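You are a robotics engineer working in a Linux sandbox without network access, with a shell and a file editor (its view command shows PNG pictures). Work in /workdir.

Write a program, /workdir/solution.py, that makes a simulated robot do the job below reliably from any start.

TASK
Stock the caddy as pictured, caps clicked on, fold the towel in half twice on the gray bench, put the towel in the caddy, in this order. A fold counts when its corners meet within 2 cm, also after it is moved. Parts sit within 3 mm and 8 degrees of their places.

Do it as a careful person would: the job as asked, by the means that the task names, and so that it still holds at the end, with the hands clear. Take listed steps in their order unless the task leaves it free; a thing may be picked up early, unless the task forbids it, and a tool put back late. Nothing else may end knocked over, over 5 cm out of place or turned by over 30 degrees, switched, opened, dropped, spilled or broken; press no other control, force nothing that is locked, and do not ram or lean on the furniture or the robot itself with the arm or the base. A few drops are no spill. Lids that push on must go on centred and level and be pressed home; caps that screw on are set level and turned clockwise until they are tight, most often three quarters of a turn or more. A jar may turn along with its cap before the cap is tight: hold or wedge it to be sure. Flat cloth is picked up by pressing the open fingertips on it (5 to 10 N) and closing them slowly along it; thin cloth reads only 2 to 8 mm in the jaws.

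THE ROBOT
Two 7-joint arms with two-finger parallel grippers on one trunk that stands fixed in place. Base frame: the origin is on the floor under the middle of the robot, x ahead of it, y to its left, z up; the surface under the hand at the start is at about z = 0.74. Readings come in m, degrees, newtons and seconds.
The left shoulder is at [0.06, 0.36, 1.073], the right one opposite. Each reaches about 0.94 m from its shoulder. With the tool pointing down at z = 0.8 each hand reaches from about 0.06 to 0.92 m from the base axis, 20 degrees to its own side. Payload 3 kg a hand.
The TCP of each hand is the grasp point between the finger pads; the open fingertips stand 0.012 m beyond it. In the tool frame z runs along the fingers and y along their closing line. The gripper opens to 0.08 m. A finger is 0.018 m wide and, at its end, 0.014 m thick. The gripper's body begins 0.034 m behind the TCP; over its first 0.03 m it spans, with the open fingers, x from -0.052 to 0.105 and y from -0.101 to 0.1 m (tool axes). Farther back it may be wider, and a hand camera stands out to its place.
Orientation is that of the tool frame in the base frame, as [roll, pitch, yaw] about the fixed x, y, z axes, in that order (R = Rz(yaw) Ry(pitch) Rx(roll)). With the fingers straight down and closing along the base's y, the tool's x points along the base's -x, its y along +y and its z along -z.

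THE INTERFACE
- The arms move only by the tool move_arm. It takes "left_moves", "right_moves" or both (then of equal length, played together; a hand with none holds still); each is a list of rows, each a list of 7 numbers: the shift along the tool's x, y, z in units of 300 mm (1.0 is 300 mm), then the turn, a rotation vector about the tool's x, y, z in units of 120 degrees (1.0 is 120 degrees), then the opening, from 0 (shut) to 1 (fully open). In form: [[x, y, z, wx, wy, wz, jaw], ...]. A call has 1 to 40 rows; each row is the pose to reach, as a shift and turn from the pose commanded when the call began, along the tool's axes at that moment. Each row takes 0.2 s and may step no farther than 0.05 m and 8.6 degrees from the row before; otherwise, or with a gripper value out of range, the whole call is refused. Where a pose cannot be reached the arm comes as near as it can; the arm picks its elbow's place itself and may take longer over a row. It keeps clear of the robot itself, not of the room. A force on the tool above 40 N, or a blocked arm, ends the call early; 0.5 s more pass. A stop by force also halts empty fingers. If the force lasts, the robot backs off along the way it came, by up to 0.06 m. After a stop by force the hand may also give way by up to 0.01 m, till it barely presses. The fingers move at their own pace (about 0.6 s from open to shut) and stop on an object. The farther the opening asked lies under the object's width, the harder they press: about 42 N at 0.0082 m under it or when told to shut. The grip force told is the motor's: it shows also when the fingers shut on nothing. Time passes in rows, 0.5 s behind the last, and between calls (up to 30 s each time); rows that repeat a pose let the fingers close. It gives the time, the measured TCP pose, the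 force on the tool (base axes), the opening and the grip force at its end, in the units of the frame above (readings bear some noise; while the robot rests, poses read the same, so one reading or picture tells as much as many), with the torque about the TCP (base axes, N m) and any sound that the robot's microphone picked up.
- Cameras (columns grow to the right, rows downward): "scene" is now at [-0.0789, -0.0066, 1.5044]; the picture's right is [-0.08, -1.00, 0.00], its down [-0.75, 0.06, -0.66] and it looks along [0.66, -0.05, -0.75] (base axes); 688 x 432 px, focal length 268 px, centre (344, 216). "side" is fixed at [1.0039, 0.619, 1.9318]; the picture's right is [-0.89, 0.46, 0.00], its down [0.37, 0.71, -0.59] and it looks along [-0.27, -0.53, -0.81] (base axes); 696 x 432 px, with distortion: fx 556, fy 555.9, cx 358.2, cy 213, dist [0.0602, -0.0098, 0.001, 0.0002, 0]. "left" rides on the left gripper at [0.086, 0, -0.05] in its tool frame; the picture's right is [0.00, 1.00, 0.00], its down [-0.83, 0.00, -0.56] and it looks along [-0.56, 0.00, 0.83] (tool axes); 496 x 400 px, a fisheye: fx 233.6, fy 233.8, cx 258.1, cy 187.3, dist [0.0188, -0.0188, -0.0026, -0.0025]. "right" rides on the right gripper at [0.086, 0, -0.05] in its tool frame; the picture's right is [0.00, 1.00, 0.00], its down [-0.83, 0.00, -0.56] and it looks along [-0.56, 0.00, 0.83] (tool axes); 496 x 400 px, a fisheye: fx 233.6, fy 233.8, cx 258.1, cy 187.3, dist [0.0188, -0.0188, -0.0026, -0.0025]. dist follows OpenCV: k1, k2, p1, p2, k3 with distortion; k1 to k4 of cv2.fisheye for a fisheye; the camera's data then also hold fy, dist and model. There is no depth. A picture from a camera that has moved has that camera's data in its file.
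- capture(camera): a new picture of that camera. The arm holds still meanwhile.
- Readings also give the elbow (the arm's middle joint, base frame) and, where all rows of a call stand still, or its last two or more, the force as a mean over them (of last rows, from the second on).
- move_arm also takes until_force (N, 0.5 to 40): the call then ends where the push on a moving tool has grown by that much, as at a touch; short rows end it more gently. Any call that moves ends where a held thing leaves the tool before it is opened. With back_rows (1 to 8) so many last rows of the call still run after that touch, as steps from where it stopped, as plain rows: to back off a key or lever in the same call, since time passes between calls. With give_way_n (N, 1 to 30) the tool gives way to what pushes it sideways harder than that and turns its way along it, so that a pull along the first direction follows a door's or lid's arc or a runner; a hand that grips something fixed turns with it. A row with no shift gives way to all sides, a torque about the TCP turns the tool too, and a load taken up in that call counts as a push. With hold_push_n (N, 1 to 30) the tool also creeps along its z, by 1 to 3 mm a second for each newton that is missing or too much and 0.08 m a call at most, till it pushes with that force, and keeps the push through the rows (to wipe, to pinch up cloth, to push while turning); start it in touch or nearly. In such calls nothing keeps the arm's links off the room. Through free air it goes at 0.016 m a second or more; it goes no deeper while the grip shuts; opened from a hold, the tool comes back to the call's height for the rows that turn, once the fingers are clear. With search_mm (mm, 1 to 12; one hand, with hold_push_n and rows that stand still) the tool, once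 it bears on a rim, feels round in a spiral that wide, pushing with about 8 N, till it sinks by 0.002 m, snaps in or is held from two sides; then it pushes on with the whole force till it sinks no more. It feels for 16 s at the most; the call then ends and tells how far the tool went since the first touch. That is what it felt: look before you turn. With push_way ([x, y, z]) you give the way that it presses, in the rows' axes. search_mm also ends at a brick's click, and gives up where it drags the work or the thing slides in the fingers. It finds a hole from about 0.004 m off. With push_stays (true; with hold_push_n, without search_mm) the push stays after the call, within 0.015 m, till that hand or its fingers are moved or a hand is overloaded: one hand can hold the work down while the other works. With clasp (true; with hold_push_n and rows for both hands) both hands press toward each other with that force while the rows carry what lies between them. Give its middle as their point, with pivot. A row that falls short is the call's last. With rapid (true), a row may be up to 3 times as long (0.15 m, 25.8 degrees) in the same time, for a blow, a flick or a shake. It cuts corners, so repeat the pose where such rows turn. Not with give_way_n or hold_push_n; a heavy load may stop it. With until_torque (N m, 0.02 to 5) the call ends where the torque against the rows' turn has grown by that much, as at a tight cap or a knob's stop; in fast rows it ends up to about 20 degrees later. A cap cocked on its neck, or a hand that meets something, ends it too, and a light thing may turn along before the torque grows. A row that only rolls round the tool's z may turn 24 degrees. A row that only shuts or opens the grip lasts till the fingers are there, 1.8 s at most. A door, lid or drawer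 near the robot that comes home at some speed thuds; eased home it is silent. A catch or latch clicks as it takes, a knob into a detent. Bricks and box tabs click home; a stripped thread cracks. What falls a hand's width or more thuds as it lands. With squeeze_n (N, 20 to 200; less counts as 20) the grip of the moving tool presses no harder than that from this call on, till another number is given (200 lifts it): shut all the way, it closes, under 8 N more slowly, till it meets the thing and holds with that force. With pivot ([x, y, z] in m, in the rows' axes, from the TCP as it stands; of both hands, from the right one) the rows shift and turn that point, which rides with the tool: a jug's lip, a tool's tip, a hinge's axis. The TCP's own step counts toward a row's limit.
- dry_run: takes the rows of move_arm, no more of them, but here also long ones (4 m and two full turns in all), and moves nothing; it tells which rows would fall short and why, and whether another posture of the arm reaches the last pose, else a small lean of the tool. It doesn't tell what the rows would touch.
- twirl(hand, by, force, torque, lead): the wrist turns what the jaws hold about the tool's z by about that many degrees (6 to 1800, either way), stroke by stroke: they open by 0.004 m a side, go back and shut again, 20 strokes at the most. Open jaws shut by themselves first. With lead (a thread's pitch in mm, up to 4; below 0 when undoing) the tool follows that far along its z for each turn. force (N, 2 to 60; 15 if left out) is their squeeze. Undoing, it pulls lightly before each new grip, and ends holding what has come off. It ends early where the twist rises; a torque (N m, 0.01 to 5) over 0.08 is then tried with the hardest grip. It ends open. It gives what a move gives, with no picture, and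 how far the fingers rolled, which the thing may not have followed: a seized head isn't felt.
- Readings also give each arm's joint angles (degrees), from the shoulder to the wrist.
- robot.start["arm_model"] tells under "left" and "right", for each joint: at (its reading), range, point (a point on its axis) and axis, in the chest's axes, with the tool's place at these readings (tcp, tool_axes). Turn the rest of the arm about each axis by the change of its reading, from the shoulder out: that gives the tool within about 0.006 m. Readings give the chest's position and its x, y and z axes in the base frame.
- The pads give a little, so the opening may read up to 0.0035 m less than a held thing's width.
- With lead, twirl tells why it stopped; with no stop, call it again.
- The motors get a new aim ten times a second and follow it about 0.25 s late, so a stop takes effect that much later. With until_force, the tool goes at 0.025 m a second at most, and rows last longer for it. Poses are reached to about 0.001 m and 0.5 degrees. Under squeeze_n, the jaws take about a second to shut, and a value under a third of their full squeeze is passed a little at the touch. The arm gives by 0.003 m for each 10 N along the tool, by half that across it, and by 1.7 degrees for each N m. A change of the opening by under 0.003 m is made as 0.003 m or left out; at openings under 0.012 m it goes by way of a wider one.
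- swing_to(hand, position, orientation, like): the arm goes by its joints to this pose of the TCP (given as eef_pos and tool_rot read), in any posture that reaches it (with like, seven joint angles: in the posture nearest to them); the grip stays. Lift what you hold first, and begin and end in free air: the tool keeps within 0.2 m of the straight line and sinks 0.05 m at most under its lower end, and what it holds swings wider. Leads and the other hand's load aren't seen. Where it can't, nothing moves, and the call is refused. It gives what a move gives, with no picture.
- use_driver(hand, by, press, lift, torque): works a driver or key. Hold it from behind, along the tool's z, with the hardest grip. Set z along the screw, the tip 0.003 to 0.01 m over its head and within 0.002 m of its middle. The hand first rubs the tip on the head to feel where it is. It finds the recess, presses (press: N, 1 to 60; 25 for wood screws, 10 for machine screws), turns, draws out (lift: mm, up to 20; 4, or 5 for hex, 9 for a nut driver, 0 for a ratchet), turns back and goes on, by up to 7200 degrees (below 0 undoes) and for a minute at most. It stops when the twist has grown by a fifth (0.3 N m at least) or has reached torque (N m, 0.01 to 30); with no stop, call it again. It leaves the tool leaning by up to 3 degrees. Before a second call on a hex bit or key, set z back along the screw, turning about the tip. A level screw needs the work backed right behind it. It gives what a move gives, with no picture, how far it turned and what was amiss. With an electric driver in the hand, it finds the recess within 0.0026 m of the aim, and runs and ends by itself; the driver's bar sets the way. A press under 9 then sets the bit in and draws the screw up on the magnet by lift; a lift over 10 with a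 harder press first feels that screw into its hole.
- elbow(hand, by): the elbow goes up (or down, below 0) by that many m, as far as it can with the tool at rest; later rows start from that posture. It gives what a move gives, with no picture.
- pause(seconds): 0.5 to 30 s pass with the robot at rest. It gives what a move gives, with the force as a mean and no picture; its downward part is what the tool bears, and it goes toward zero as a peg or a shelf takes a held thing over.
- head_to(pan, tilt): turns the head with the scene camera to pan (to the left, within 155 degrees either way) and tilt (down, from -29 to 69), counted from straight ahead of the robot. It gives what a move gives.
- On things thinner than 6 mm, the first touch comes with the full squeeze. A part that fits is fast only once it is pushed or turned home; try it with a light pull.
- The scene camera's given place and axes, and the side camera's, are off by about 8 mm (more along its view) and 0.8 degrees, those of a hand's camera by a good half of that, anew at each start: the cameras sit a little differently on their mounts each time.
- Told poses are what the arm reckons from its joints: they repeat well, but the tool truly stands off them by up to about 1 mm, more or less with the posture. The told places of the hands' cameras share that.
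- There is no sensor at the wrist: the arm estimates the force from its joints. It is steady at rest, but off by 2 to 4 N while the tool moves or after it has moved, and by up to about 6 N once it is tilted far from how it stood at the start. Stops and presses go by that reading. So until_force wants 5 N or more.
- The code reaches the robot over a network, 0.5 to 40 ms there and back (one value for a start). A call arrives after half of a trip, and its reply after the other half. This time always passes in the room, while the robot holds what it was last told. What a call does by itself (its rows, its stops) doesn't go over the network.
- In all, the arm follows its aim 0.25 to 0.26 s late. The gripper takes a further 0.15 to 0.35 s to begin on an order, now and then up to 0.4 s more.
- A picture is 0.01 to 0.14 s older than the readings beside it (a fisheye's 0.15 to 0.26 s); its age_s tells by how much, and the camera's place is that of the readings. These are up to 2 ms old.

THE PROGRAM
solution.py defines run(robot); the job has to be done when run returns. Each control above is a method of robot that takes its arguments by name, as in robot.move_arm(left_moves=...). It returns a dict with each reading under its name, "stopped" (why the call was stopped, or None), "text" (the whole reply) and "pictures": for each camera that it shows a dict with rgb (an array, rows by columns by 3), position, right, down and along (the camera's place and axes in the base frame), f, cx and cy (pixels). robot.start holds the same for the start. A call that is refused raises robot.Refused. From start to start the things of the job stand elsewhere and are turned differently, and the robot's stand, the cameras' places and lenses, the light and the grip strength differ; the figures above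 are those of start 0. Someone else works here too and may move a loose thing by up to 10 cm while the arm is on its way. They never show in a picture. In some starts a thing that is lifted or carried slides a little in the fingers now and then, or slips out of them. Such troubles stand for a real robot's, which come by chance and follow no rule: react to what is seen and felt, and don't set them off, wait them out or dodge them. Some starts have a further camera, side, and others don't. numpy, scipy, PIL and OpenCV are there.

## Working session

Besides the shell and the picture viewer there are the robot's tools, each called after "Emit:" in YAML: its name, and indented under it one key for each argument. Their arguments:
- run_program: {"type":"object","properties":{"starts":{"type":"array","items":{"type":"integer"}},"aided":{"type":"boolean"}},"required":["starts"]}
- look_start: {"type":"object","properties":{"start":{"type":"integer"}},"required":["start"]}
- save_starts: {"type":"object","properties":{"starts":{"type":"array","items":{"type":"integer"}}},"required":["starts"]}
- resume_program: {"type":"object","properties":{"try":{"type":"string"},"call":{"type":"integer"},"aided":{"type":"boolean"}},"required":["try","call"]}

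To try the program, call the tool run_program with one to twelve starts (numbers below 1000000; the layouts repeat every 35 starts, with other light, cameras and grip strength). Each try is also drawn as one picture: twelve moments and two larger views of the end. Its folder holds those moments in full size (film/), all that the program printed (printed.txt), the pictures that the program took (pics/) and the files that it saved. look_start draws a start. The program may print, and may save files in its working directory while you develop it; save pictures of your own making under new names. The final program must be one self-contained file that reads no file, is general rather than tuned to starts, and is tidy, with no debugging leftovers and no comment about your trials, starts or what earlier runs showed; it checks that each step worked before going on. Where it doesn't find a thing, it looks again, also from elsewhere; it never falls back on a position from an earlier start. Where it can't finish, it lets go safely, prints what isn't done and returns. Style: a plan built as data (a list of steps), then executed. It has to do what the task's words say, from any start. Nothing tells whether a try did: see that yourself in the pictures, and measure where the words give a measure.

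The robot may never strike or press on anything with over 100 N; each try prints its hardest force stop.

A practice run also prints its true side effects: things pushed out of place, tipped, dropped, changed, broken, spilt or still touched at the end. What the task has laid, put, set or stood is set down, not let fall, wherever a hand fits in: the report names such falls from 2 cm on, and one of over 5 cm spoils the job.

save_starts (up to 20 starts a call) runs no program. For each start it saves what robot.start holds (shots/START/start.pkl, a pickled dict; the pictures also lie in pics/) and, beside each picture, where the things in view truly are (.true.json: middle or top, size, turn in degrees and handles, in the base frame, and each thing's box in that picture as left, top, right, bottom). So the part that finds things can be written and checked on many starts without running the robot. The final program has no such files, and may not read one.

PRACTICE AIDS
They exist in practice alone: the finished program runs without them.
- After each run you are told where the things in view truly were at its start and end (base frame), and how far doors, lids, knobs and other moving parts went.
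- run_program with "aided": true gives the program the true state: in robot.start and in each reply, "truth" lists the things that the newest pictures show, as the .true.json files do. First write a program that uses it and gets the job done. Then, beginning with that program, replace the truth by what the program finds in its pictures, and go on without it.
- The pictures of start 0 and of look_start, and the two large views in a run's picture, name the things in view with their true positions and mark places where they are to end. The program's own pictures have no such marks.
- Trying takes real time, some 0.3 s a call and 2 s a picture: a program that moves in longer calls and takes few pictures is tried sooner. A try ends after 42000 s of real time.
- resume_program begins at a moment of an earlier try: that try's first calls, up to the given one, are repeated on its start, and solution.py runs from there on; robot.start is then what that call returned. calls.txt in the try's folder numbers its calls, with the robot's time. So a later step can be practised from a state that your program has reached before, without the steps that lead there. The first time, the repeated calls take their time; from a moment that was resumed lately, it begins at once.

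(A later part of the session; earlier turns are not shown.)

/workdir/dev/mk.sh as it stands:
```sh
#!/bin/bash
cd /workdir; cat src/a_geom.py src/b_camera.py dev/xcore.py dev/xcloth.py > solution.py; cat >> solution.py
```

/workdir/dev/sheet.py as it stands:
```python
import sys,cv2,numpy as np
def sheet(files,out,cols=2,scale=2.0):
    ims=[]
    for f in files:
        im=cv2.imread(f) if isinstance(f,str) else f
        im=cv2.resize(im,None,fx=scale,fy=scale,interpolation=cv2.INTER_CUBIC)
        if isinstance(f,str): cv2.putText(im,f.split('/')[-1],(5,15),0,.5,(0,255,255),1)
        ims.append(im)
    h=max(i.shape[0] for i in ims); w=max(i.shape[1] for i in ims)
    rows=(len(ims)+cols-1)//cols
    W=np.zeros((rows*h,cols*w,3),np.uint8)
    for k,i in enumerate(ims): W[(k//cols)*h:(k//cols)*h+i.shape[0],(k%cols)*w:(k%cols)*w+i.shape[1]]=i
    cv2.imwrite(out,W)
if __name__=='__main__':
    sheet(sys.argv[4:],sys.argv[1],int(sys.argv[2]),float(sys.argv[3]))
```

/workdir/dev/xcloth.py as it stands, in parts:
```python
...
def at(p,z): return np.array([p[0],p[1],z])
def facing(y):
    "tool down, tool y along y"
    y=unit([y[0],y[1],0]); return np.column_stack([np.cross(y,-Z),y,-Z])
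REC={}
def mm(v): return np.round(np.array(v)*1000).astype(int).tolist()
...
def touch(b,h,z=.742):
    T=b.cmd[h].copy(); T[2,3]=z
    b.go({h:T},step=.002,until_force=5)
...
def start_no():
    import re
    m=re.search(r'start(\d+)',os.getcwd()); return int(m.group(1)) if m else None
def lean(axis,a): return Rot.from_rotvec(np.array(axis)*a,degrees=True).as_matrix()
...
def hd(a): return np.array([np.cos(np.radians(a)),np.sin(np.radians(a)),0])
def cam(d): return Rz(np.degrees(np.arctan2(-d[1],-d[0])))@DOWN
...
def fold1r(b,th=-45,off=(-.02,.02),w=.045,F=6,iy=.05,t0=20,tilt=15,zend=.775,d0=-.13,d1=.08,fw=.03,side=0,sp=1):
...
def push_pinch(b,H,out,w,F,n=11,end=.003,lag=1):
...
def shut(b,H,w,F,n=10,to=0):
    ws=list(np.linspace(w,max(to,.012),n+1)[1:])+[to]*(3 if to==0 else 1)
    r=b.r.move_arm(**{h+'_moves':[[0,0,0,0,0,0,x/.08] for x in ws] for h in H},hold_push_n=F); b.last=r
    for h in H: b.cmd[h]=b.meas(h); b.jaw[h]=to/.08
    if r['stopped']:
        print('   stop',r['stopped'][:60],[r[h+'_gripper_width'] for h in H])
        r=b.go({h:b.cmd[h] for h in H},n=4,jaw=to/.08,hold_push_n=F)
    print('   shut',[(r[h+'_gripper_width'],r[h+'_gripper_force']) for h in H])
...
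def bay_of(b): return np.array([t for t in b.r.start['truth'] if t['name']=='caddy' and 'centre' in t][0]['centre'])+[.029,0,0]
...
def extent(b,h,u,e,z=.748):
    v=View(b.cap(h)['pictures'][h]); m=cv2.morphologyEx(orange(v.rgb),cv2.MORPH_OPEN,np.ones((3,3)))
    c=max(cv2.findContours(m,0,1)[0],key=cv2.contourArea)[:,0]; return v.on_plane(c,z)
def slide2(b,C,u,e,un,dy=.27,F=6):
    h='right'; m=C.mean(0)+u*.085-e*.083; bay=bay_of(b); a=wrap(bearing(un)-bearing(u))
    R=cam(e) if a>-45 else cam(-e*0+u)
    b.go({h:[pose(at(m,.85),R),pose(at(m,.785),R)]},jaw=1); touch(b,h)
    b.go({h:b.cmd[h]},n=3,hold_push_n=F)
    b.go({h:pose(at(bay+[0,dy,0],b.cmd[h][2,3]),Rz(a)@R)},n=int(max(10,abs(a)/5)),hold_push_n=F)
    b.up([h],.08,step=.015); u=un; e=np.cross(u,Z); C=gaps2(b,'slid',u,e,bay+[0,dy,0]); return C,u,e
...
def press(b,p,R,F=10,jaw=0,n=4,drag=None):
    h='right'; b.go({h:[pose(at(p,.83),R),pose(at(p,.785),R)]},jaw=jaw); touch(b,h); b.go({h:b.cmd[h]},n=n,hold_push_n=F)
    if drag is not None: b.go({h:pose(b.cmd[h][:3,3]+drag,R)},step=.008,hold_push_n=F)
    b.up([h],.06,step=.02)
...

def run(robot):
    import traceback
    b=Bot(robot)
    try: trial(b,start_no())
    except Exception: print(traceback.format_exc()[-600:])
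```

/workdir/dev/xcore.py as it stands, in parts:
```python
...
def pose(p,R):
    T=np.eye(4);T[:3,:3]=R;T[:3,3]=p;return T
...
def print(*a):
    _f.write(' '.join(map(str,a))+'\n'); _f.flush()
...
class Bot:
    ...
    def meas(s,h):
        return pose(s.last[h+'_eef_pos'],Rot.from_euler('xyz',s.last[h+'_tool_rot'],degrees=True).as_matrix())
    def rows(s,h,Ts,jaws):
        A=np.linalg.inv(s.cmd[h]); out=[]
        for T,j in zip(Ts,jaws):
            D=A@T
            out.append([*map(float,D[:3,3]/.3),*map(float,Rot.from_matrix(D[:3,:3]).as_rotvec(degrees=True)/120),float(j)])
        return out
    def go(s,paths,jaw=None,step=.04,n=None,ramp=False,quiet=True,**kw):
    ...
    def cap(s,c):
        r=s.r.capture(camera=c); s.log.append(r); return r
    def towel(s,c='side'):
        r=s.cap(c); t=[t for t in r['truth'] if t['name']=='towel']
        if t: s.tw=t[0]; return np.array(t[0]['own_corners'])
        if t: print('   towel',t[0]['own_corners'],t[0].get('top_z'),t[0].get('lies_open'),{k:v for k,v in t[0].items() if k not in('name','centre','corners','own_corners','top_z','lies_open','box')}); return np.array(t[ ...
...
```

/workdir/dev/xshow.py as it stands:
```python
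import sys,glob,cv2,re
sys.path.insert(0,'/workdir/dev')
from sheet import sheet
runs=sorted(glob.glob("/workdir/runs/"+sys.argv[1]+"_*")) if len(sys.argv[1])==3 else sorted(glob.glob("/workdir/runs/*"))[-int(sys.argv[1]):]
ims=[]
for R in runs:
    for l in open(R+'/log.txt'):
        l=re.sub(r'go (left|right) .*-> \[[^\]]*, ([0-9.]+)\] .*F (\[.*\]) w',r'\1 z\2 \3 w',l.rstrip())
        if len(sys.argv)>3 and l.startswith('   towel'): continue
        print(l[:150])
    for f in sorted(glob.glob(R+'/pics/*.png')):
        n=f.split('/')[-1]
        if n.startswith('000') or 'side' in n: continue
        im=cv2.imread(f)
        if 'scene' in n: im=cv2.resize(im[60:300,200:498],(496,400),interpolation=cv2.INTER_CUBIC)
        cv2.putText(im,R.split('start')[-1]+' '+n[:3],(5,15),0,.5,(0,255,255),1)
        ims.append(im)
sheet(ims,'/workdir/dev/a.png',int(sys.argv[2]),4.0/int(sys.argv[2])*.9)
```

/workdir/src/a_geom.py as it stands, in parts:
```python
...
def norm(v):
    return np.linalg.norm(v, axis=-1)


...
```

Emit:
run_program:
  starts: [56,91,126,161,196,231]
  aided: true

```text
start 56: the program ran to its end; ended at 117 s after 59 calls; force stops 0; side effects: none; picture: runs/034_start56/film.png
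truly, at the start (base frame, m): polish bottle middle [0.456, 0.285, 0.795], turned -171.0 degrees; cleaner bottle middle [0.526, 0.227, 0.795], turned -155.0 degrees; red buffing block middle [0.635, 0.286, 0.752], turned 112.0 degrees; blue buffing block middle [0.41, 0.26, 0.782], turned 111.0 degrees; black bottle cap middle [0.555, 0.343, 0.76], turned 122.0 degrees; black bottle cap middle [0.38, 0.314, 0.76], turned 120.0 degrees; towel middle [0.517, -0.071, 0.741], its own corners [[0.343, 0.109, 0.741], [0.342, -0.233, 0.741], [0.683, -0.243, 0.741], [0.684, 0.1, 0.741]], 100% lying open; gray bench top [0.697, -0.07, 0.74], turned 90.0 degrees; caddy top [0.531, -0.4, 0.746], turned -90.0 degrees; care goods board middle [0.472, 0.258, 0.746], turned -81.0 degrees; caddy middle [0.502, -0.4, 0.752], turned -90.0 degrees; towel tub middle [0.767, 0.415, 0.77], turned -107.0 degrees; care kit leaflet middle [0.855, -0.105, 0.873], turned -97.0 degrees
truly, at the end (base frame, m): polish bottle middle [0.456, 0.285, 0.795], turned -171.0 degrees; cleaner bottle middle [0.526, 0.227, 0.795], turned -155.0 degrees; red buffing block middle [0.635, 0.286, 0.752], turned 112.0 degrees; blue buffing block middle [0.41, 0.26, 0.782], turned 111.0 degrees; black bottle cap middle [0.555, 0.343, 0.76], turned 122.0 degrees; black bottle cap middle [0.38, 0.314, 0.76], turned 120.0 degrees; towel middle [0.525, -0.39, 0.751], its own corners [[0.436, -0.326, 0.755], [0.446, -0.319, 0.747], [0.441, -0.313, 0.748], [0.439, -0.308, 0.759]], 27% lying open; gray bench top [0.697, -0.07, 0.74], turned 90.0 degrees; caddy top [0.531, -0.4, 0.746], turned -90.0 degrees; caddy middle [0.502, -0.4, 0.752], turned -90.0 degrees; care goods board middle [0.472, 0.258, 0.746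], turned -81.0 degrees; towel tub middle [0.767, 0.415, 0.77], turned -107.0 degrees; care kit leaflet middle [0.855, -0.105, 0.873], turned -97.0 degrees

start 91: the program ran to its end; ended at 118 s after 59 calls; force stops 0; side effects: none; picture: runs/034_start91/film.png
truly, at the start (base frame, m): polish bottle middle [0.456, 0.285, 0.795], turned -171.0 degrees; cleaner bottle middle [0.526, 0.227, 0.795], turned -155.0 degrees; red buffing block middle [0.635, 0.286, 0.752], turned 112.0 degrees; blue buffing block middle [0.41, 0.26, 0.782], turned 111.0 degrees; black bottle cap middle [0.555, 0.343, 0.76], turned 122.0 degrees; black bottle cap middle [0.38, 0.314, 0.76], turned 120.0 degrees; towel middle [0.517, -0.071, 0.741], its own corners [[0.343, 0.109, 0.741], [0.342, -0.233, 0.741], [0.683, -0.243, 0.741], [0.684, 0.1, 0.741]], 100% lying open; gray bench top [0.697, -0.07, 0.74], turned 90.0 degrees; caddy top [0.531, -0.4, 0.746], turned -90.0 degrees; care goods board middle [0.472, 0.258, 0.746], turned -81.0 degrees; caddy middle [0.502, -0.4, 0.752], turned -90.0 degrees; towel tub middle [0.767, 0.415, 0.77], turned -107.0 degrees; care kit leaflet middle [0.855, -0.105, 0.873], turned -97.0 degrees
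truly, at the end (base frame, m): polish bottle middle [0.456, 0.285, 0.795], turned -171.0 degrees; cleaner bottle middle [0.526, 0.227, 0.795], turned -155.0 degrees; red buffing block middle [0.635, 0.286, 0.752], turned 112.0 degrees; blue buffing block middle [0.41, 0.26, 0.782], turned 111.0 degrees; black bottle cap middle [0.555, 0.343, 0.76], turned 122.0 degrees; black bottle cap middle [0.38, 0.314, 0.76], turned 120.0 degrees; towel middle [0.527, -0.382, 0.751], its own corners [[0.413, -0.355, 0.751], [0.429, -0.343, 0.747], [0.424, -0.333, 0.748], [0.421, -0.332, 0.749]], 27% lying open; gray bench top [0.697, -0.07, 0.74], turned 90.0 degrees; caddy top [0.531, -0.4, 0.746], turned -90.0 degrees; caddy middle [0.502, -0.4, 0.752], turned -90.0 degrees; care goods board middle [0.472, 0.258, 0.746], turned -81.0 degrees; towel tub middle [0.767, 0.415, 0.77], turned -107.0 degrees; care kit leaflet middle [0.855, -0.105, 0.873], turned -97.0 degrees

start 126: the program ran to its end; ended at 112 s after 59 calls; force stops 1, the hardest at 50 N; side effects: none; picture: runs/034_start126/film.png
truly, at the start (base frame, m): polish bottle middle [0.456, 0.285, 0.795], turned -171.0 degrees; cleaner bottle middle [0.526, 0.227, 0.795], turned -155.0 degrees; red buffing block middle [0.635, 0.286, 0.752], turned 112.0 degrees; blue buffing block middle [0.41, 0.26, 0.782], turned 111.0 degrees; black bottle cap middle [0.555, 0.343, 0.76], turned 122.0 degrees; black bottle cap middle [0.38, 0.314, 0.76], turned 120.0 degrees; towel middle [0.517, -0.071, 0.741], its own corners [[0.343, 0.109, 0.741], [0.342, -0.233, 0.741], [0.683, -0.243, 0.741], [0.684, 0.1, 0.741]], 100% lying open; gray bench top [0.697, -0.07, 0.74], turned 90.0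 degrees; caddy top [0.531, -0.4, 0.746], turned -90.0 degrees; care goods board middle [0.472, 0.258, 0.746], turned -81.0 degrees; caddy middle [0.502, -0.4, 0.752], turned -90.0 degrees; towel tub middle [0.767, 0.415, 0.77], turned -107.0 degrees; care kit leaflet middle [0.855, -0.105, 0.873], turned -97.0 degrees
truly, at the end (base frame, m): polish bottle middle [0.456, 0.285, 0.795], turned -171.0 degrees; cleaner bottle middle [0.526, 0.227, 0.795], turned -155.0 degrees; red buffing block middle [0.635, 0.286, 0.752], turned 112.0 degrees; blue buffing block middle [0.41, 0.26, 0.782], turned 111.0 degrees; black bottle cap middle [0.555, 0.343, 0.76], turned 122.0 degrees; black bottle cap middle [0.38, 0.314, 0.76], turned 120.0 degrees; towel middle [0.535, -0.395, 0.751], its own corners [[0.454, -0.322, 0.755], [0.468, -0.297, 0.747], [0.462, -0.299, 0.748], [0.47, -0.31, 0.76]], 28% lying open; gray bench top [0.697, -0.07, 0.74], turned 90.0 degrees; caddy top [0.531, -0.4, 0.746], turned -90.0 degrees; caddy middle [0.502, -0.4, 0.752], turned -90.0 degrees; care goods board middle [0.472, 0.258, 0.746], turned -81.0 degrees; towel tub middle [0.767, 0.415, 0.77], turned -107.0 degrees; care kit leaflet middle [0.855, -0.105, 0.873], turned -97.0 degrees

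start 161: the program ran to its end; ended at 110 s after 59 calls; force stops 0; side effects: none; picture: runs/034_start161/film.png
truly, at the start (base frame, m): polish bottle middle [0.456, 0.285, 0.795], turned -171.0 degrees; cleaner bottle middle [0.526, 0.227, 0.795], turned -155.0 degrees; red buffing block middle [0.635, 0.286, 0.752], turned 112.0 degrees; blue buffing block middle [0.41, 0.26, 0.782], turned 111.0 degrees; black bottle cap middle [0.555, 0.343, 0.76], turned 122.0 degrees; black bottle cap middle [0.38, 0.314, 0.76], turned 120.0 degrees; towel middle [0.517, -0.071, 0.741], its own corners [[0.343, 0.109, 0.741], [0.342, -0.233, 0.741], [0.683, -0.243, 0.741], [0.684, 0.1, 0.741]], 100% lying open; gray bench top [0.697, -0.07, 0.74], turned 90.0 degrees; caddy top [0.531, -0.4, 0.746], turned -90.0 degrees; care goods board middle [0.472, 0.258, 0.746], turned -81.0 degrees; caddy middle [0.502, -0.4, 0.752], turned -90.0 degrees; towel tub middle [0.767, 0.415, 0.77], turned -107.0 degrees; care kit leaflet middle [0.855, -0.105, 0.873], turned -97.0 degrees
truly, at the end (base frame, m): polish bottle middle [0.456, 0.285, 0.795], turned -171.0 degrees; cleaner bottle middle [0.526, 0.227, 0.795], turned -155.0 degrees; red buffing block middle [0.635, 0.286, 0.752], turned 112.0 degrees; blue buffing block middle [0.41, 0.26, 0.782], turned 111.0 degrees; black bottle cap middle [0.555, 0.343, 0.76], turned 122.0 degrees; black bottle cap middle [0.38, 0.314, 0.76], turned 120.0 degrees; towel middle [0.53, -0.383, 0.75], its own corners [[0.441, -0.318, 0.766], [0.458, -0.302, 0.747], [0.459, -0.293, 0.748], [0.456, -0.291, 0.75]], 29% lying open; gray bench top [0.697, -0.07, 0.74], turned 90.0 degrees; caddy top [0.531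, -0.4, 0.746], turned -90.0 degrees; caddy middle [0.502, -0.4, 0.752], turned -90.0 degrees; care goods board middle [0.472, 0.258, 0.746], turned -81.0 degrees; towel tub middle [0.767, 0.415, 0.77], turned -107.0 degrees; care kit leaflet middle [0.855, -0.105, 0.873], turned -97.0 degrees

start 196: the program ran to its end; ended at 112 s after 59 calls; force stops 0; side effects: none; picture: runs/034_start196/film.png
truly, at the start (base frame, m): polish bottle middle [0.456, 0.285, 0.795], turned -171.0 degrees; cleaner bottle middle [0.526, 0.227, 0.795], turned -155.0 degrees; red buffing block middle [0.635, 0.286, 0.752], turned 112.0 degrees; blue buffing block middle [0.41, 0.26, 0.782], turned 111.0 degrees; black bottle cap middle [0.555, 0.343, 0.76], turned 122.0 degrees; black bottle cap middle [0.38, 0.314, 0.76], turned 120.0 degrees; towel middle [0.517, -0.071, 0.741], its own corners [[0.343, 0.109, 0.741], [0.342, -0.233, 0.741], [0.683, -0.243, 0.741], [0.684, 0.1, 0.741]], 100% lying open; gray bench top [0.697, -0.07, 0.74], turned 90.0 degrees; caddy top [0.531, -0.4, 0.746], turned -90.0 degrees; care goods board middle [0.472, 0.258, 0.746], turned -81.0 degrees; caddy middle [0.502, -0.4, 0.752], turned -90.0 degrees; towel tub middle [0.767, 0.415, 0.77], turned -107.0 degrees; care kit leaflet middle [0.855, -0.105, 0.873], turned -97.0 degrees
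truly, at the end (base frame, m): polish bottle middle [0.456, 0.285, 0.795], turned -171.0 degrees; cleaner bottle middle [0.526, 0.227, 0.795], turned -155.0 degrees; red buffing block middle [0.635, 0.286, 0.752], turned 112.0 degrees; blue buffing block middle [0.41, 0.26, 0.782], turned 111.0 degrees; black bottle cap middle [0.555, 0.343, 0.76], turned 122.0 degrees; black bottle cap middle [0.38, 0.314, 0.76], turned 120.0 degrees; towel middle [0.524, -0.383, 0.751], its own corners [[0.421, -0.342, 0.751], [0.454, -0.303, 0.747], [0.453, -0.294, 0.748], [0.465, -0.308, 0.773]], 28% lying open; gray bench top [0.697, -0.07, 0.74], turned 90.0 degrees; caddy top [0.531, -0.4, 0.746], turned -90.0 degrees; caddy middle [0.502, -0.4, 0.752], turned -90.0 degrees; care goods board middle [0.472, 0.258, 0.746], turned -81.0 degrees; towel tub middle [0.767, 0.415, 0.77], turned -107.0 degrees; care kit leaflet middle [0.855, -0.105, 0.873], turned -97.0 degrees

start 231: the program ran to its end; ended at 110 s after 59 calls; force stops 0; side effects: none; picture: runs/034_start231/film.png
truly, at the start (base frame, m): polish bottle middle [0.456, 0.285, 0.795], turned -171.0 degrees; cleaner bottle middle [0.526, 0.227, 0.795], turned -155.0 degrees; red buffing block middle [0.635, 0.286, 0.752], turned 112.0 degrees; blue buffing block middle [0.41, 0.26, 0.782], turned 111.0 degrees; black bottle cap middle [0.555, 0.343, 0.76], turned 122.0 degrees; black bottle cap middle [0.38, 0.314, 0.76], turned 120.0 degrees; towel middle [0.517, -0.07, 0.741], its own corners [[0.343, 0.109, 0.741], [0.342, -0.233, 0.741], [0.683, -0.243, 0.741], [0.684, 0.101, 0.741]], 100% lying open; gray bench top [0.697, -0.07, 0.74], turned 90.0 degrees; caddy top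 [0.531, -0.4, 0.746], turned -90.0 degrees; care goods board middle [0.472, 0.258, 0.746], turned -81.0 degrees; caddy middle [0.502, -0.4, 0.752], turned -90.0 degrees; towel tub middle [0.767, 0.416, 0.77], turned -107.0 degrees; care kit leaflet middle [0.855, -0.105, 0.873], turned -97.0 degrees
truly, at the end (base frame, m): polish bottle middle [0.456, 0.285, 0.795], turned -171.0 degrees; cleaner bottle middle [0.526, 0.227, 0.795], turned -155.0 degrees; red buffing block middle [0.635, 0.286, 0.752], turned 112.0 degrees; blue buffing block middle [0.41, 0.26, 0.782], turned 111.0 degrees; black bottle cap middle [0.555, 0.343, 0.76], turned 122.0 degrees; black bottle cap middle [0.38, 0.314, 0.76], turned 120.0 degrees; towel middle [0.529, -0.394, 0.751], its own corners [[0.45, -0.313, 0.755], [0.457, -0.312, 0.747], [0.454, -0.306, 0.749], [0.457, -0.308, 0.751]], 26% lying open; gray bench top [0.697, -0.07, 0.74], turned 90.0 degrees; caddy top [0.531, -0.4, 0.746], turned -90.0 degrees; caddy middle [0.502, -0.4, 0.752], turned -90.0 degrees; care goods board middle [0.472, 0.258, 0.746], turned -81.0 degrees; towel tub middle [0.767, 0.416, 0.77], turned -107.0 degrees; care kit leaflet middle [0.855, -0.105, 0.873], turned -97.0 degrees
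```

```bash
cd /workdir; python dev/xshow.py 034 7 | grep -v ' pinch\| f1 \|touch\|edge'
```

```text
P 126 {'i0': 0.04, 'i1': 0.042, 'aL': 22, 'aR': 4}
   ppinch [(0.0119, 23.2), (0.0112, 22.5)]
   moved [-30, 2, 3, -25] [-7, 1, 1, -14] z [3, 1, 2, 4]
   held 03 [3, 13] 12 [8, -4] 01 [59, 2] 32 [64, -14] max 69 z [20, 1, 2, 22] top 0.781
   w [0.0109, 0.0112]
   open 03 [14, 4] 12 [8, -4] 01 [11, 3] 32 [4, -5] max 26 z [20, 1, 2, 17] top 0.771
   crease 166
   crease 03 [13, 4] 12 [8, -4] 01 [11, 3] 32 [5, -5] max 26 z [20, 1, 2, 17] top 0.771
   flap 03 [10, 4] 12 [8, -4] 01 [5, 3] 32 [3, -4] max 15 z [9, 1, 2, 12] top 0.77
   slid 03 [11, 7] 12 [8, -3] 01 [5, 7] 32 [2, -3] max 15 z [9, 1, 2, 12] top 0.766 [[-77, 91], [-82, 84]]
   shut [(0.008, 19.6)]
   grip 03 [13, 9] 12 [7, -3] 01 [12, 5] 32 [6, -7] max 20 z [8, 1, 2, 12] top 0.776
   in 03 [12, 15] 12 [-3, -6] 01 [25, 13] 32 [10, -8] max 30 z [16, 7, 8, 20] top 0.792
   END 03 [12, 16] 12 [-2, -6] 01 [25, 14] 32 [11, -8] max 30 z [15, 7, 8, 20] top 0.771 [[-78, 77], [-103, 63]]
P 161 {'i0': 0.037, 'i1': 0.038, 'aL': 20}
   ppinch [(0.0105, 25.8), (0.0037, 8.1)]
   moved [-41, 4, 3, -38] [-1, 0, 0, -4] z [1, 1, 2, 37]
   held 03 [19, 5] 12 [10, 1] 01 [55, 3] 32 [47, -1] max 68 z [17, 1, 2, 51] top 0.791
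   w [0.0099, 0.0037]
   open 03 [80, -4] 12 [11, 0] 01 [66, -2] 32 [-4, 2] max 80 z [8, 1, 2, 4] top 0.77
   crease 161
   crease 03 [80, -4] 12 [11, 0] 01 [65, -2] 32 [-5, 1] max 80 z [8, 1, 2, 4] top 0.77
   flap 03 [80, -4] 12 [10, 1] 01 [66, -2] 32 [-4, 3] max 80 z [8, 1, 2, 4] top 0.77
   slid 03 [82, -6] 12 [10, -1] 01 [68, -3] 32 [-4, 2] max 82 z [8, 1, 2, 4] top 0.77 [[-27, 81], [-95, 84]]
   shut [(0.0118, 27.6)]
   grip 03 [86, -4] 12 [10, 0] 01 [72, -2] 32 [-4, 2] max 86 z [8, 1, 2, 4] top 0.77
   in 03 [28, 16] 12 [9, 1] 01 [17, 17] 32 [-2, 2] max 36 z [26, 7, 8, 10] top 0.784
   END 03 [27, 15] 12 [9, 1] 01 [16, 17] 32 [-2, 3] max 36 z [26, 7, 8, 10] top 0.774 [[-82, 90], [-98, 73]]
P 196 {'i0': 0.04, 'i1': 0.042, 'aL': 22, 'aR': 4}
   ppinch [(0.0036, 10.1), (0.0033, 37.5)]
   moved [-46, 5, 4, -36] [-1, 0, -1, -20] z [1, 1, 2, 4]
   held 03 [2, 22] 12 [10, -1] 01 [44, 7] 32 [53, -16] max 57 z [14, 1, 2, 18] top 0.783
   w [0.0036, 0.0033]
   open 03 [19, 30] 12 [10, -2] 01 [23, 15] 32 [15, -17] max 39 z [17, 1, 2, 26] top 0.779
   crease 153
   crease 03 [19, 30] 12 [10, -2] 01 [23, 15] 32 [15, -17] max 39 z [17, 1, 2, 26] top 0.779
   flap 03 [16, 32] 12 [10, -2] 01 [20, 18] 32 [14, -16] max 41 z [6, 1, 2, 26] top 0.779
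   slid 03 [16, 33] 12 [10, -2] 01 [20, 18] 32 [14, -17] max 42 z [6, 1, 2, 26] top 0.769 [[-67, 103], [-87, 85]]
   shut [(0.0112, 36.0)]
   grip 03 [21, 38] 12 [10, -2] 01 [26, 23] 32 [15, -17] max 48 z [5, 1, 2, 26] top 0.772
   in 03 [34, 43] 12 [9, -1] 01 [39, 32] 32 [14, -12] max 59 z [12, 7, 8, 33] top 0.788
   END 03 [34, 44] 12 [9, -1] 01 [39, 33] 32 [14, -12] max 60 z [11, 7, 8, 33] top 0.774 [[-58, 110], [-97, 77]]
P 231 {'i0': 0.037, 'i1': 0.038, 'aL': 20}
   ppinch [(0.0027, 29.1), (0.0034, 29.3)]
   moved [-45, 4, 4, -27] [-8, 3, 1, -19] z [7, 1, 2, 29]
   held 03 [1, 9] 12 [9, -4] 01 [45, 3] 32 [52, -10] max 69 z [23, 1, 2, 45] top 0.785
   w [0.0027, 0.0034]
   open 03 [8, 2] 12 [9, -3] 01 [-5, 7] 32 [-4, 2] max 15 z [14, 1, 2, 5] top 0.774
   crease 158
   crease 03 [8, 3] 12 [9, -3] 01 [-5, 8] 32 [-4, 2] max 15 z [13, 1, 2, 5] top 0.774
   flap 03 [5, 3] 12 [9, -3] 01 [-6, 8] 32 [-3, 2] max 13 z [9, 1, 2, 4] top 0.774
   slid 03 [6, 3] 12 [9, -4] 01 [-6, 9] 32 [-3, 2] max 14 z [9, 1, 2, 4] top 0.773 [[-83, 89], [-77, 80]]
   shut [(0.0034, 28.8)]
   grip 03 [4, 2] 12 [8, -4] 01 [-2, 5] 32 [2, -1] max 10 z [9, 1, 2, 4] top 0.782
   in 03 [4, 6] 12 [7, -3] 01 [-1, 6] 32 [2, -3] max 11 z [16, 7, 9, 11] top 0.8
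   END 03 [5, 7] 12 [6, -3] 01 [1, 7] 32 [2, -3] max 11 z [15, 7, 9, 11] top 0.781 [[-87, 81], [-88, 74]]
P 56 {'i0': 0.04, 'i1': 0.042, 'aL': 22, 'aR': 4}
   ppinch [(0.0078, 28.9), (0.0099, 35.8)]
   moved [-31, 4, 4, -24] [-7, 1, 3, -13] z [3, 1, 2, 10]
   held 03 [2, 3] 12 [7, -6] 01 [52, 2] 32 [58, -7] max 65 z [15, 1, 2, 30] top 0.781
   w [0.0076, 0.0098]
   open 03 [16, 2] 12 [7, -6] 01 [1, 7] 32 [-8, -1] max 23 z [19, 1, 3, 17] top 0.768
   crease 159
   crease 03 [16, 3] 12 [7, -6] 01 [0, 8] 32 [-8, -1] max 23 z [19, 1, 3, 17] top 0.768
   flap 03 [14, 0] 12 [7, -6] 01 [-4, 5] 32 [-10, -1] max 22 z [9, 1, 3, 12] top 0.768
   slid 03 [13, -1] 12 [8, -6] 01 [-5, 5] 32 [-10, 0] max 22 z [9, 1, 3, 12] top 0.767 [[-80, 86], [-75, 81]]
   shut [(0.0042, 7.6)]
   grip 03 [19, 2] 12 [8, -6] 01 [5, 9] 32 [-6, 1] max 20 z [7, 1, 2, 14] top 0.768
   in 03 [18, 3] 12 [6, -5] 01 [8, 10] 32 [-4, 2] max 19 z [15, 7, 8, 19] top 0.779
   END 03 [18, 3] 12 [6, -5] 01 [7, 10] 32 [-5, 2] max 19 z [15, 7, 8, 19] top 0.776 [[-74, 95], [-81, 85]]
P 91 {'i0': 0.037, 'i1': 0.038, 'aL': 20}
   ppinch [(0.0047, 7.7), (0.0099, 25.5)]
   moved [-30, 6, 4, -27] [-15, 1, 0, -24] z [1, 1, 2, 28]
   held 03 [14, 0] 12 [9, -2] 01 [54, -24] 32 [50, -26] max 70 z [13, 1, 2, 43] top 0.783
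   w [0.0038, 0.0097]
   open 03 [8, -5] 12 [9, -2] 01 [-16, -5] 32 [-15, -2] max 24 z [7, 1, 2, 2] top 0.782
   crease 157
   crease 03 [7, -4] 12 [9, -2] 01 [-18, -4] 32 [-15, -2] max 24 z [7, 1, 2, 2] top 0.782
   flap 03 [5, -3] 12 [9, -2] 01 [-18, -3] 32 [-14, -2] max 23 z [6, 1, 2, 2] top 0.781
   slid 03 [6, -4] 12 [8, -2] 01 [-18, -3] 32 [-16, -1] max 24 z [7, 1, 2, 2] top 0.78 [[-89, 85], [-71, 88]]
   shut [(0.0049, 4.3)]
   grip 03 [17, 6] 12 [9, -1] 01 [3, 8] 32 [-5, 1] max 18 z [6, 1, 2, 3] top 0.77
   in 03 [22, 8] 12 [10, -5] 01 [12, 16] 32 [0, 3] max 25 z [11, 7, 8, 9] top 0.784
   END 03 [23, 8] 12 [10, -5] 01 [12, 16] 32 [-1, 3] max 25 z [11, 7, 8, 9] top 0.78 [[-45, 118], [-57, 102]]
```

View /workdir/dev/a.png

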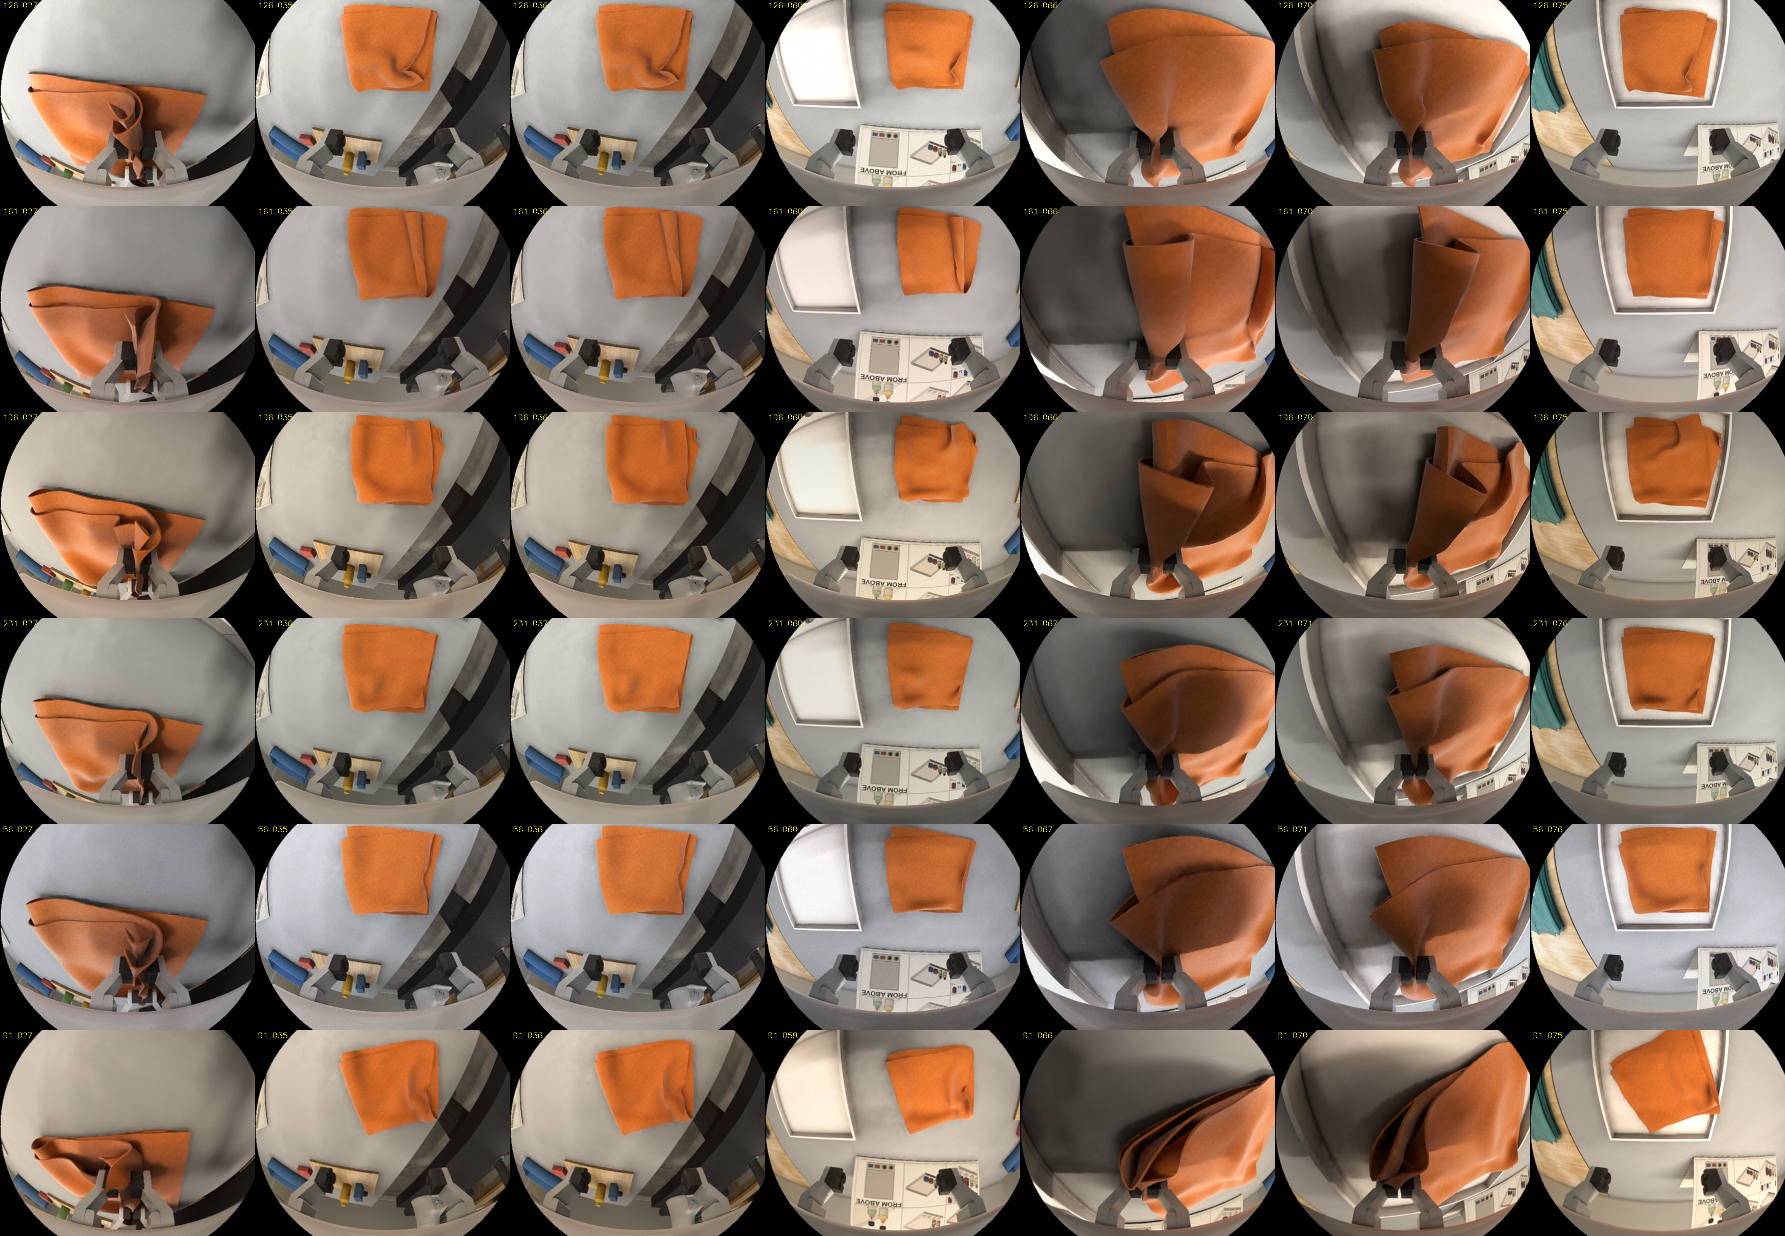

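```bash
cd /workdir; python - <<'E'
s=open('dev/xcloth.py').read()
add='''
def g(b,tag,u,e):
    C=b.towel(); d=lambda i:'%d,%d'%tuple(mm([(C[i]-C[1])@u,(C[i]-C[1])@e]))
    mx=max(np.linalg.norm(C[i]-C[j]) for i,j in itertools.combinations(range(4),2))
    REC.setdefault('l',[]).append('%s[0:%s 3:%s 2:%s z%d,%d M%d]'%(tag,d(0),d(3),d(2),*mm(C[[0,3],2]-C[1,2]),round(mx*1000))); return C
def note(t): REC.setdefault('l',[]).append(t)
def widths(b,H): note('w'+','.join('%.1f'%(b.last[h+'_gripper_width']*1000) for h in H))
def fold2k(b,C,u,rR=.0485,rL=.056,w=.058,F=10,tip=3,k=.7,tilt=10,zend=.772,short=.046,aL=16,i0=.022,i1=.042,W=.163,lat=.004,zR=.764,zL=.774,stroke=.075,wo=.05,sq=200):
    H=('left','right'); e=np.cross(u,Z); c=C.mean(0); A=(C[0]+C[3])/2; A=A+u*((C[0]-A)@u)
    off={'right':-e*i0,'left':-e*(W-i1)}; reach={'right':rR,'left':rL}
    ax=np.cross(Z,u); R={'right':cam(e),'left':lean(u,-aL)@cam(-e)}
    Rt={h:lean(ax,tip)@R[h] for h in H}
    P={h:A+off[h]-u*(reach[h]-w/2) for h in off}
    b.go({'left':pose(at(P['left']-e*.12,.93),cam(-e)),'right':pose(at(P['right']+e*.06-u*.1,.93),cam(e))},jaw=w/.08,squeeze_n=sq)
    b.go({h:[pose(at(P[h]+(off[h]+e*W/2)*.3,.84),Rt[h]),pose(at(P[h],.77),Rt[h])] for h in H})
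    for h in H: touch(b,h)
    push_pinch(b,H,u,w,F); C1=b.towel()
    S={h:b.cmd[h][:3,3].copy() for h in H}
    B=(C1[1]+C1[2])/2; l=(B-A)@e+lat; L=(S['right']-B)@u-short
    def pair(s,z,t,l): return {h:pose(at(S[h]-u*s+e*l,z),lean(ax,t)@R[h]) for h in H}
    def run(K,step=.025): b.go({h:[k[h] for k in K] for h in H},step=step)
    z0=S['right'][2]
    run([pair(L/2*(1-np.cos(t)),z0+(zend-z0)*t/np.pi+k*L/2*np.sin(t),-tilt*t/np.pi,l*t/np.pi) for t in np.linspace(0,np.pi,17)[1:]],.02)
    widths(b,H); g(b,'held',u,e); b.cap('right')
    n=6; zz={'right':zR,'left':zL}
    T={h:[pair(L+wo/2*max(0,i-1)/n,zend,-tilt*(1-i/(n+1)),l)[h] for i in range(1,n+2)]+[pair(L+wo/2+(stroke-wo/2)*t,zend+(zz[h]-zend)*min(1,2*t),0,l)[h] for t in np.linspace(0,1,8)[1:]]+[pair(L+stroke,z,0,l)[h] for z in(.79,.82,.86)] for h in H}
    J=[wo/.08*min(1,i/n) for i in range(1,len(T['left'])+1)]
    b.last=b.r.move_arm(**{h+'_moves':b.rows(h,T[h],J) for h in H})
    for h in H: b.cmd[h]=b.meas(h); b.jaw[h]=J[-1]
    C=g(b,'open',u,e)
    b.go({'left':pose(at(c-e*.3+u*.1,.98),cam(-e))})
    h='right'; m=C.mean(0)+u*.083-e*.083
    b.go({h:pose(at(m-e*.03,.92),cam(e))},jaw=1); b.cap(h)
    press(b,(C[1]+C[2])/2+u*.018-e*.016,cam(e),F=20,n=10); C=g(b,'flap',u,e)
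    return C,u,e
def transfer5(b,C,u,e,dx=0,reach=.046,w=.058,F=10,tip=8,zc=.795,zend=.775,tilt=10,end=.004,sym=False,dy=.27,wo=.04):
    h='right'; bay=bay_of(b); o=np.array([0,-1.,0]); m=bay+[0,dy,0]
    b.go({h:pose(at(m+o*.06+[.06,0,0],.93),facing(-o))}); P=extent(b,h,u,e,.752)
    E=m+[dx,0,0]; E[1]=P[abs(P[:,0]-E[0])<.01,1].min()
    R=lean(np.cross(Z,o),tip)@facing(-o); P=E-o*(reach-w/2)
    b.go({h:[pose(at(P,.86),R),pose(at(P,.785),R)]},jaw=w/.08); touch(b,h)
    if sym: shut(b,[h],w,F)
    else: push_pinch(b,[h],o,w,F,end=end)
    g(b,'grip',u,e); b.cap(h)
    p0=b.cmd[h][:3,3].copy(); p3=at([p0[0],bay[1]-.085+reach*.7],0); R=lean(np.cross(Z,o),tilt)@facing(-o)
    b.go({h:[pose(at(p0+(p3-p0)*t,z),R) for t,z in((.08,zc),(.85,zc),(1,zend))]},step=.012); widths(b,[h])
    b.go({h:b.cmd[h]},n=4,jaw=wo/.08)
    b.go({h:[pose(at(p3,.86),facing(-o)),pose(at(bay+[.06,0,0],.93),facing(-o))]},step=.015); b.go({h:b.cmd[h]},jaw=1); b.cap(h); g(b,'END',u,e)
'''
s=s.replace('\ndef run(robot):',add+'\ndef run(robot):')
s+="    print('R',start_no(),' '.join(REC.get('l',[])))\n"
open('dev/xcloth.py','w').write(s)
E
cat > dev/xres.py <<'E'
import sys,glob,cv2,re
sys.path.insert(0,'/workdir/dev')
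from sheet import sheet
runs=sorted(glob.glob("/workdir/runs/"+sys.argv[1]+"_*"),key=lambda r:int(r.split('start')[-1]))
pick=[int(a) for a in sys.argv[2].split(',')]; cols=int(sys.argv[3]); ims=[]
for R in runs:
    for l in open(R+'/log.txt'):
        if l.startswith(('R ','P ','    [','Trace')) or 'Error' in l: print(l.rstrip()[:330])
    fs=[f for f in sorted(glob.glob(R+'/pics/*.png')) if '/000' not in f and 'side' not in f]
    for i in pick:
        if i>=len(fs): continue
        im=cv2.imread(fs[i]); cv2.putText(im,R.split('start')[-1]+' '+fs[i].split('/')[-1][:3],(5,25),0,.9,(0,255,255),2); ims.append(im)
sheet(ims,'/workdir/dev/a.png',cols,3.6/cols)
E
dev/mk.sh <<'E'
def trial(b,s):
    k=s//35-1
    p=[dict(i0=.02),dict(i0=.027,aL=18),dict(i0=.02,i1=.05,aL=18)][k%3]
    q=[dict(reach=.025,w=.04),dict(reach=.034,w=.049),dict(reach=.026,w=.045,sym=True),dict(reach=.046,w=.06)][k%4]
    print('P',s,p,q)
    C=fold1r(b,th=-70,iy=.035,off=(.01,-.02)); C,u,e=fold2k(b,C,hd(20),**p)
    C,u,e=slide2(b,C,u,e,hd(-90)); transfer5(b,C,u,e,**q)
E
```

```text
(no output)
```

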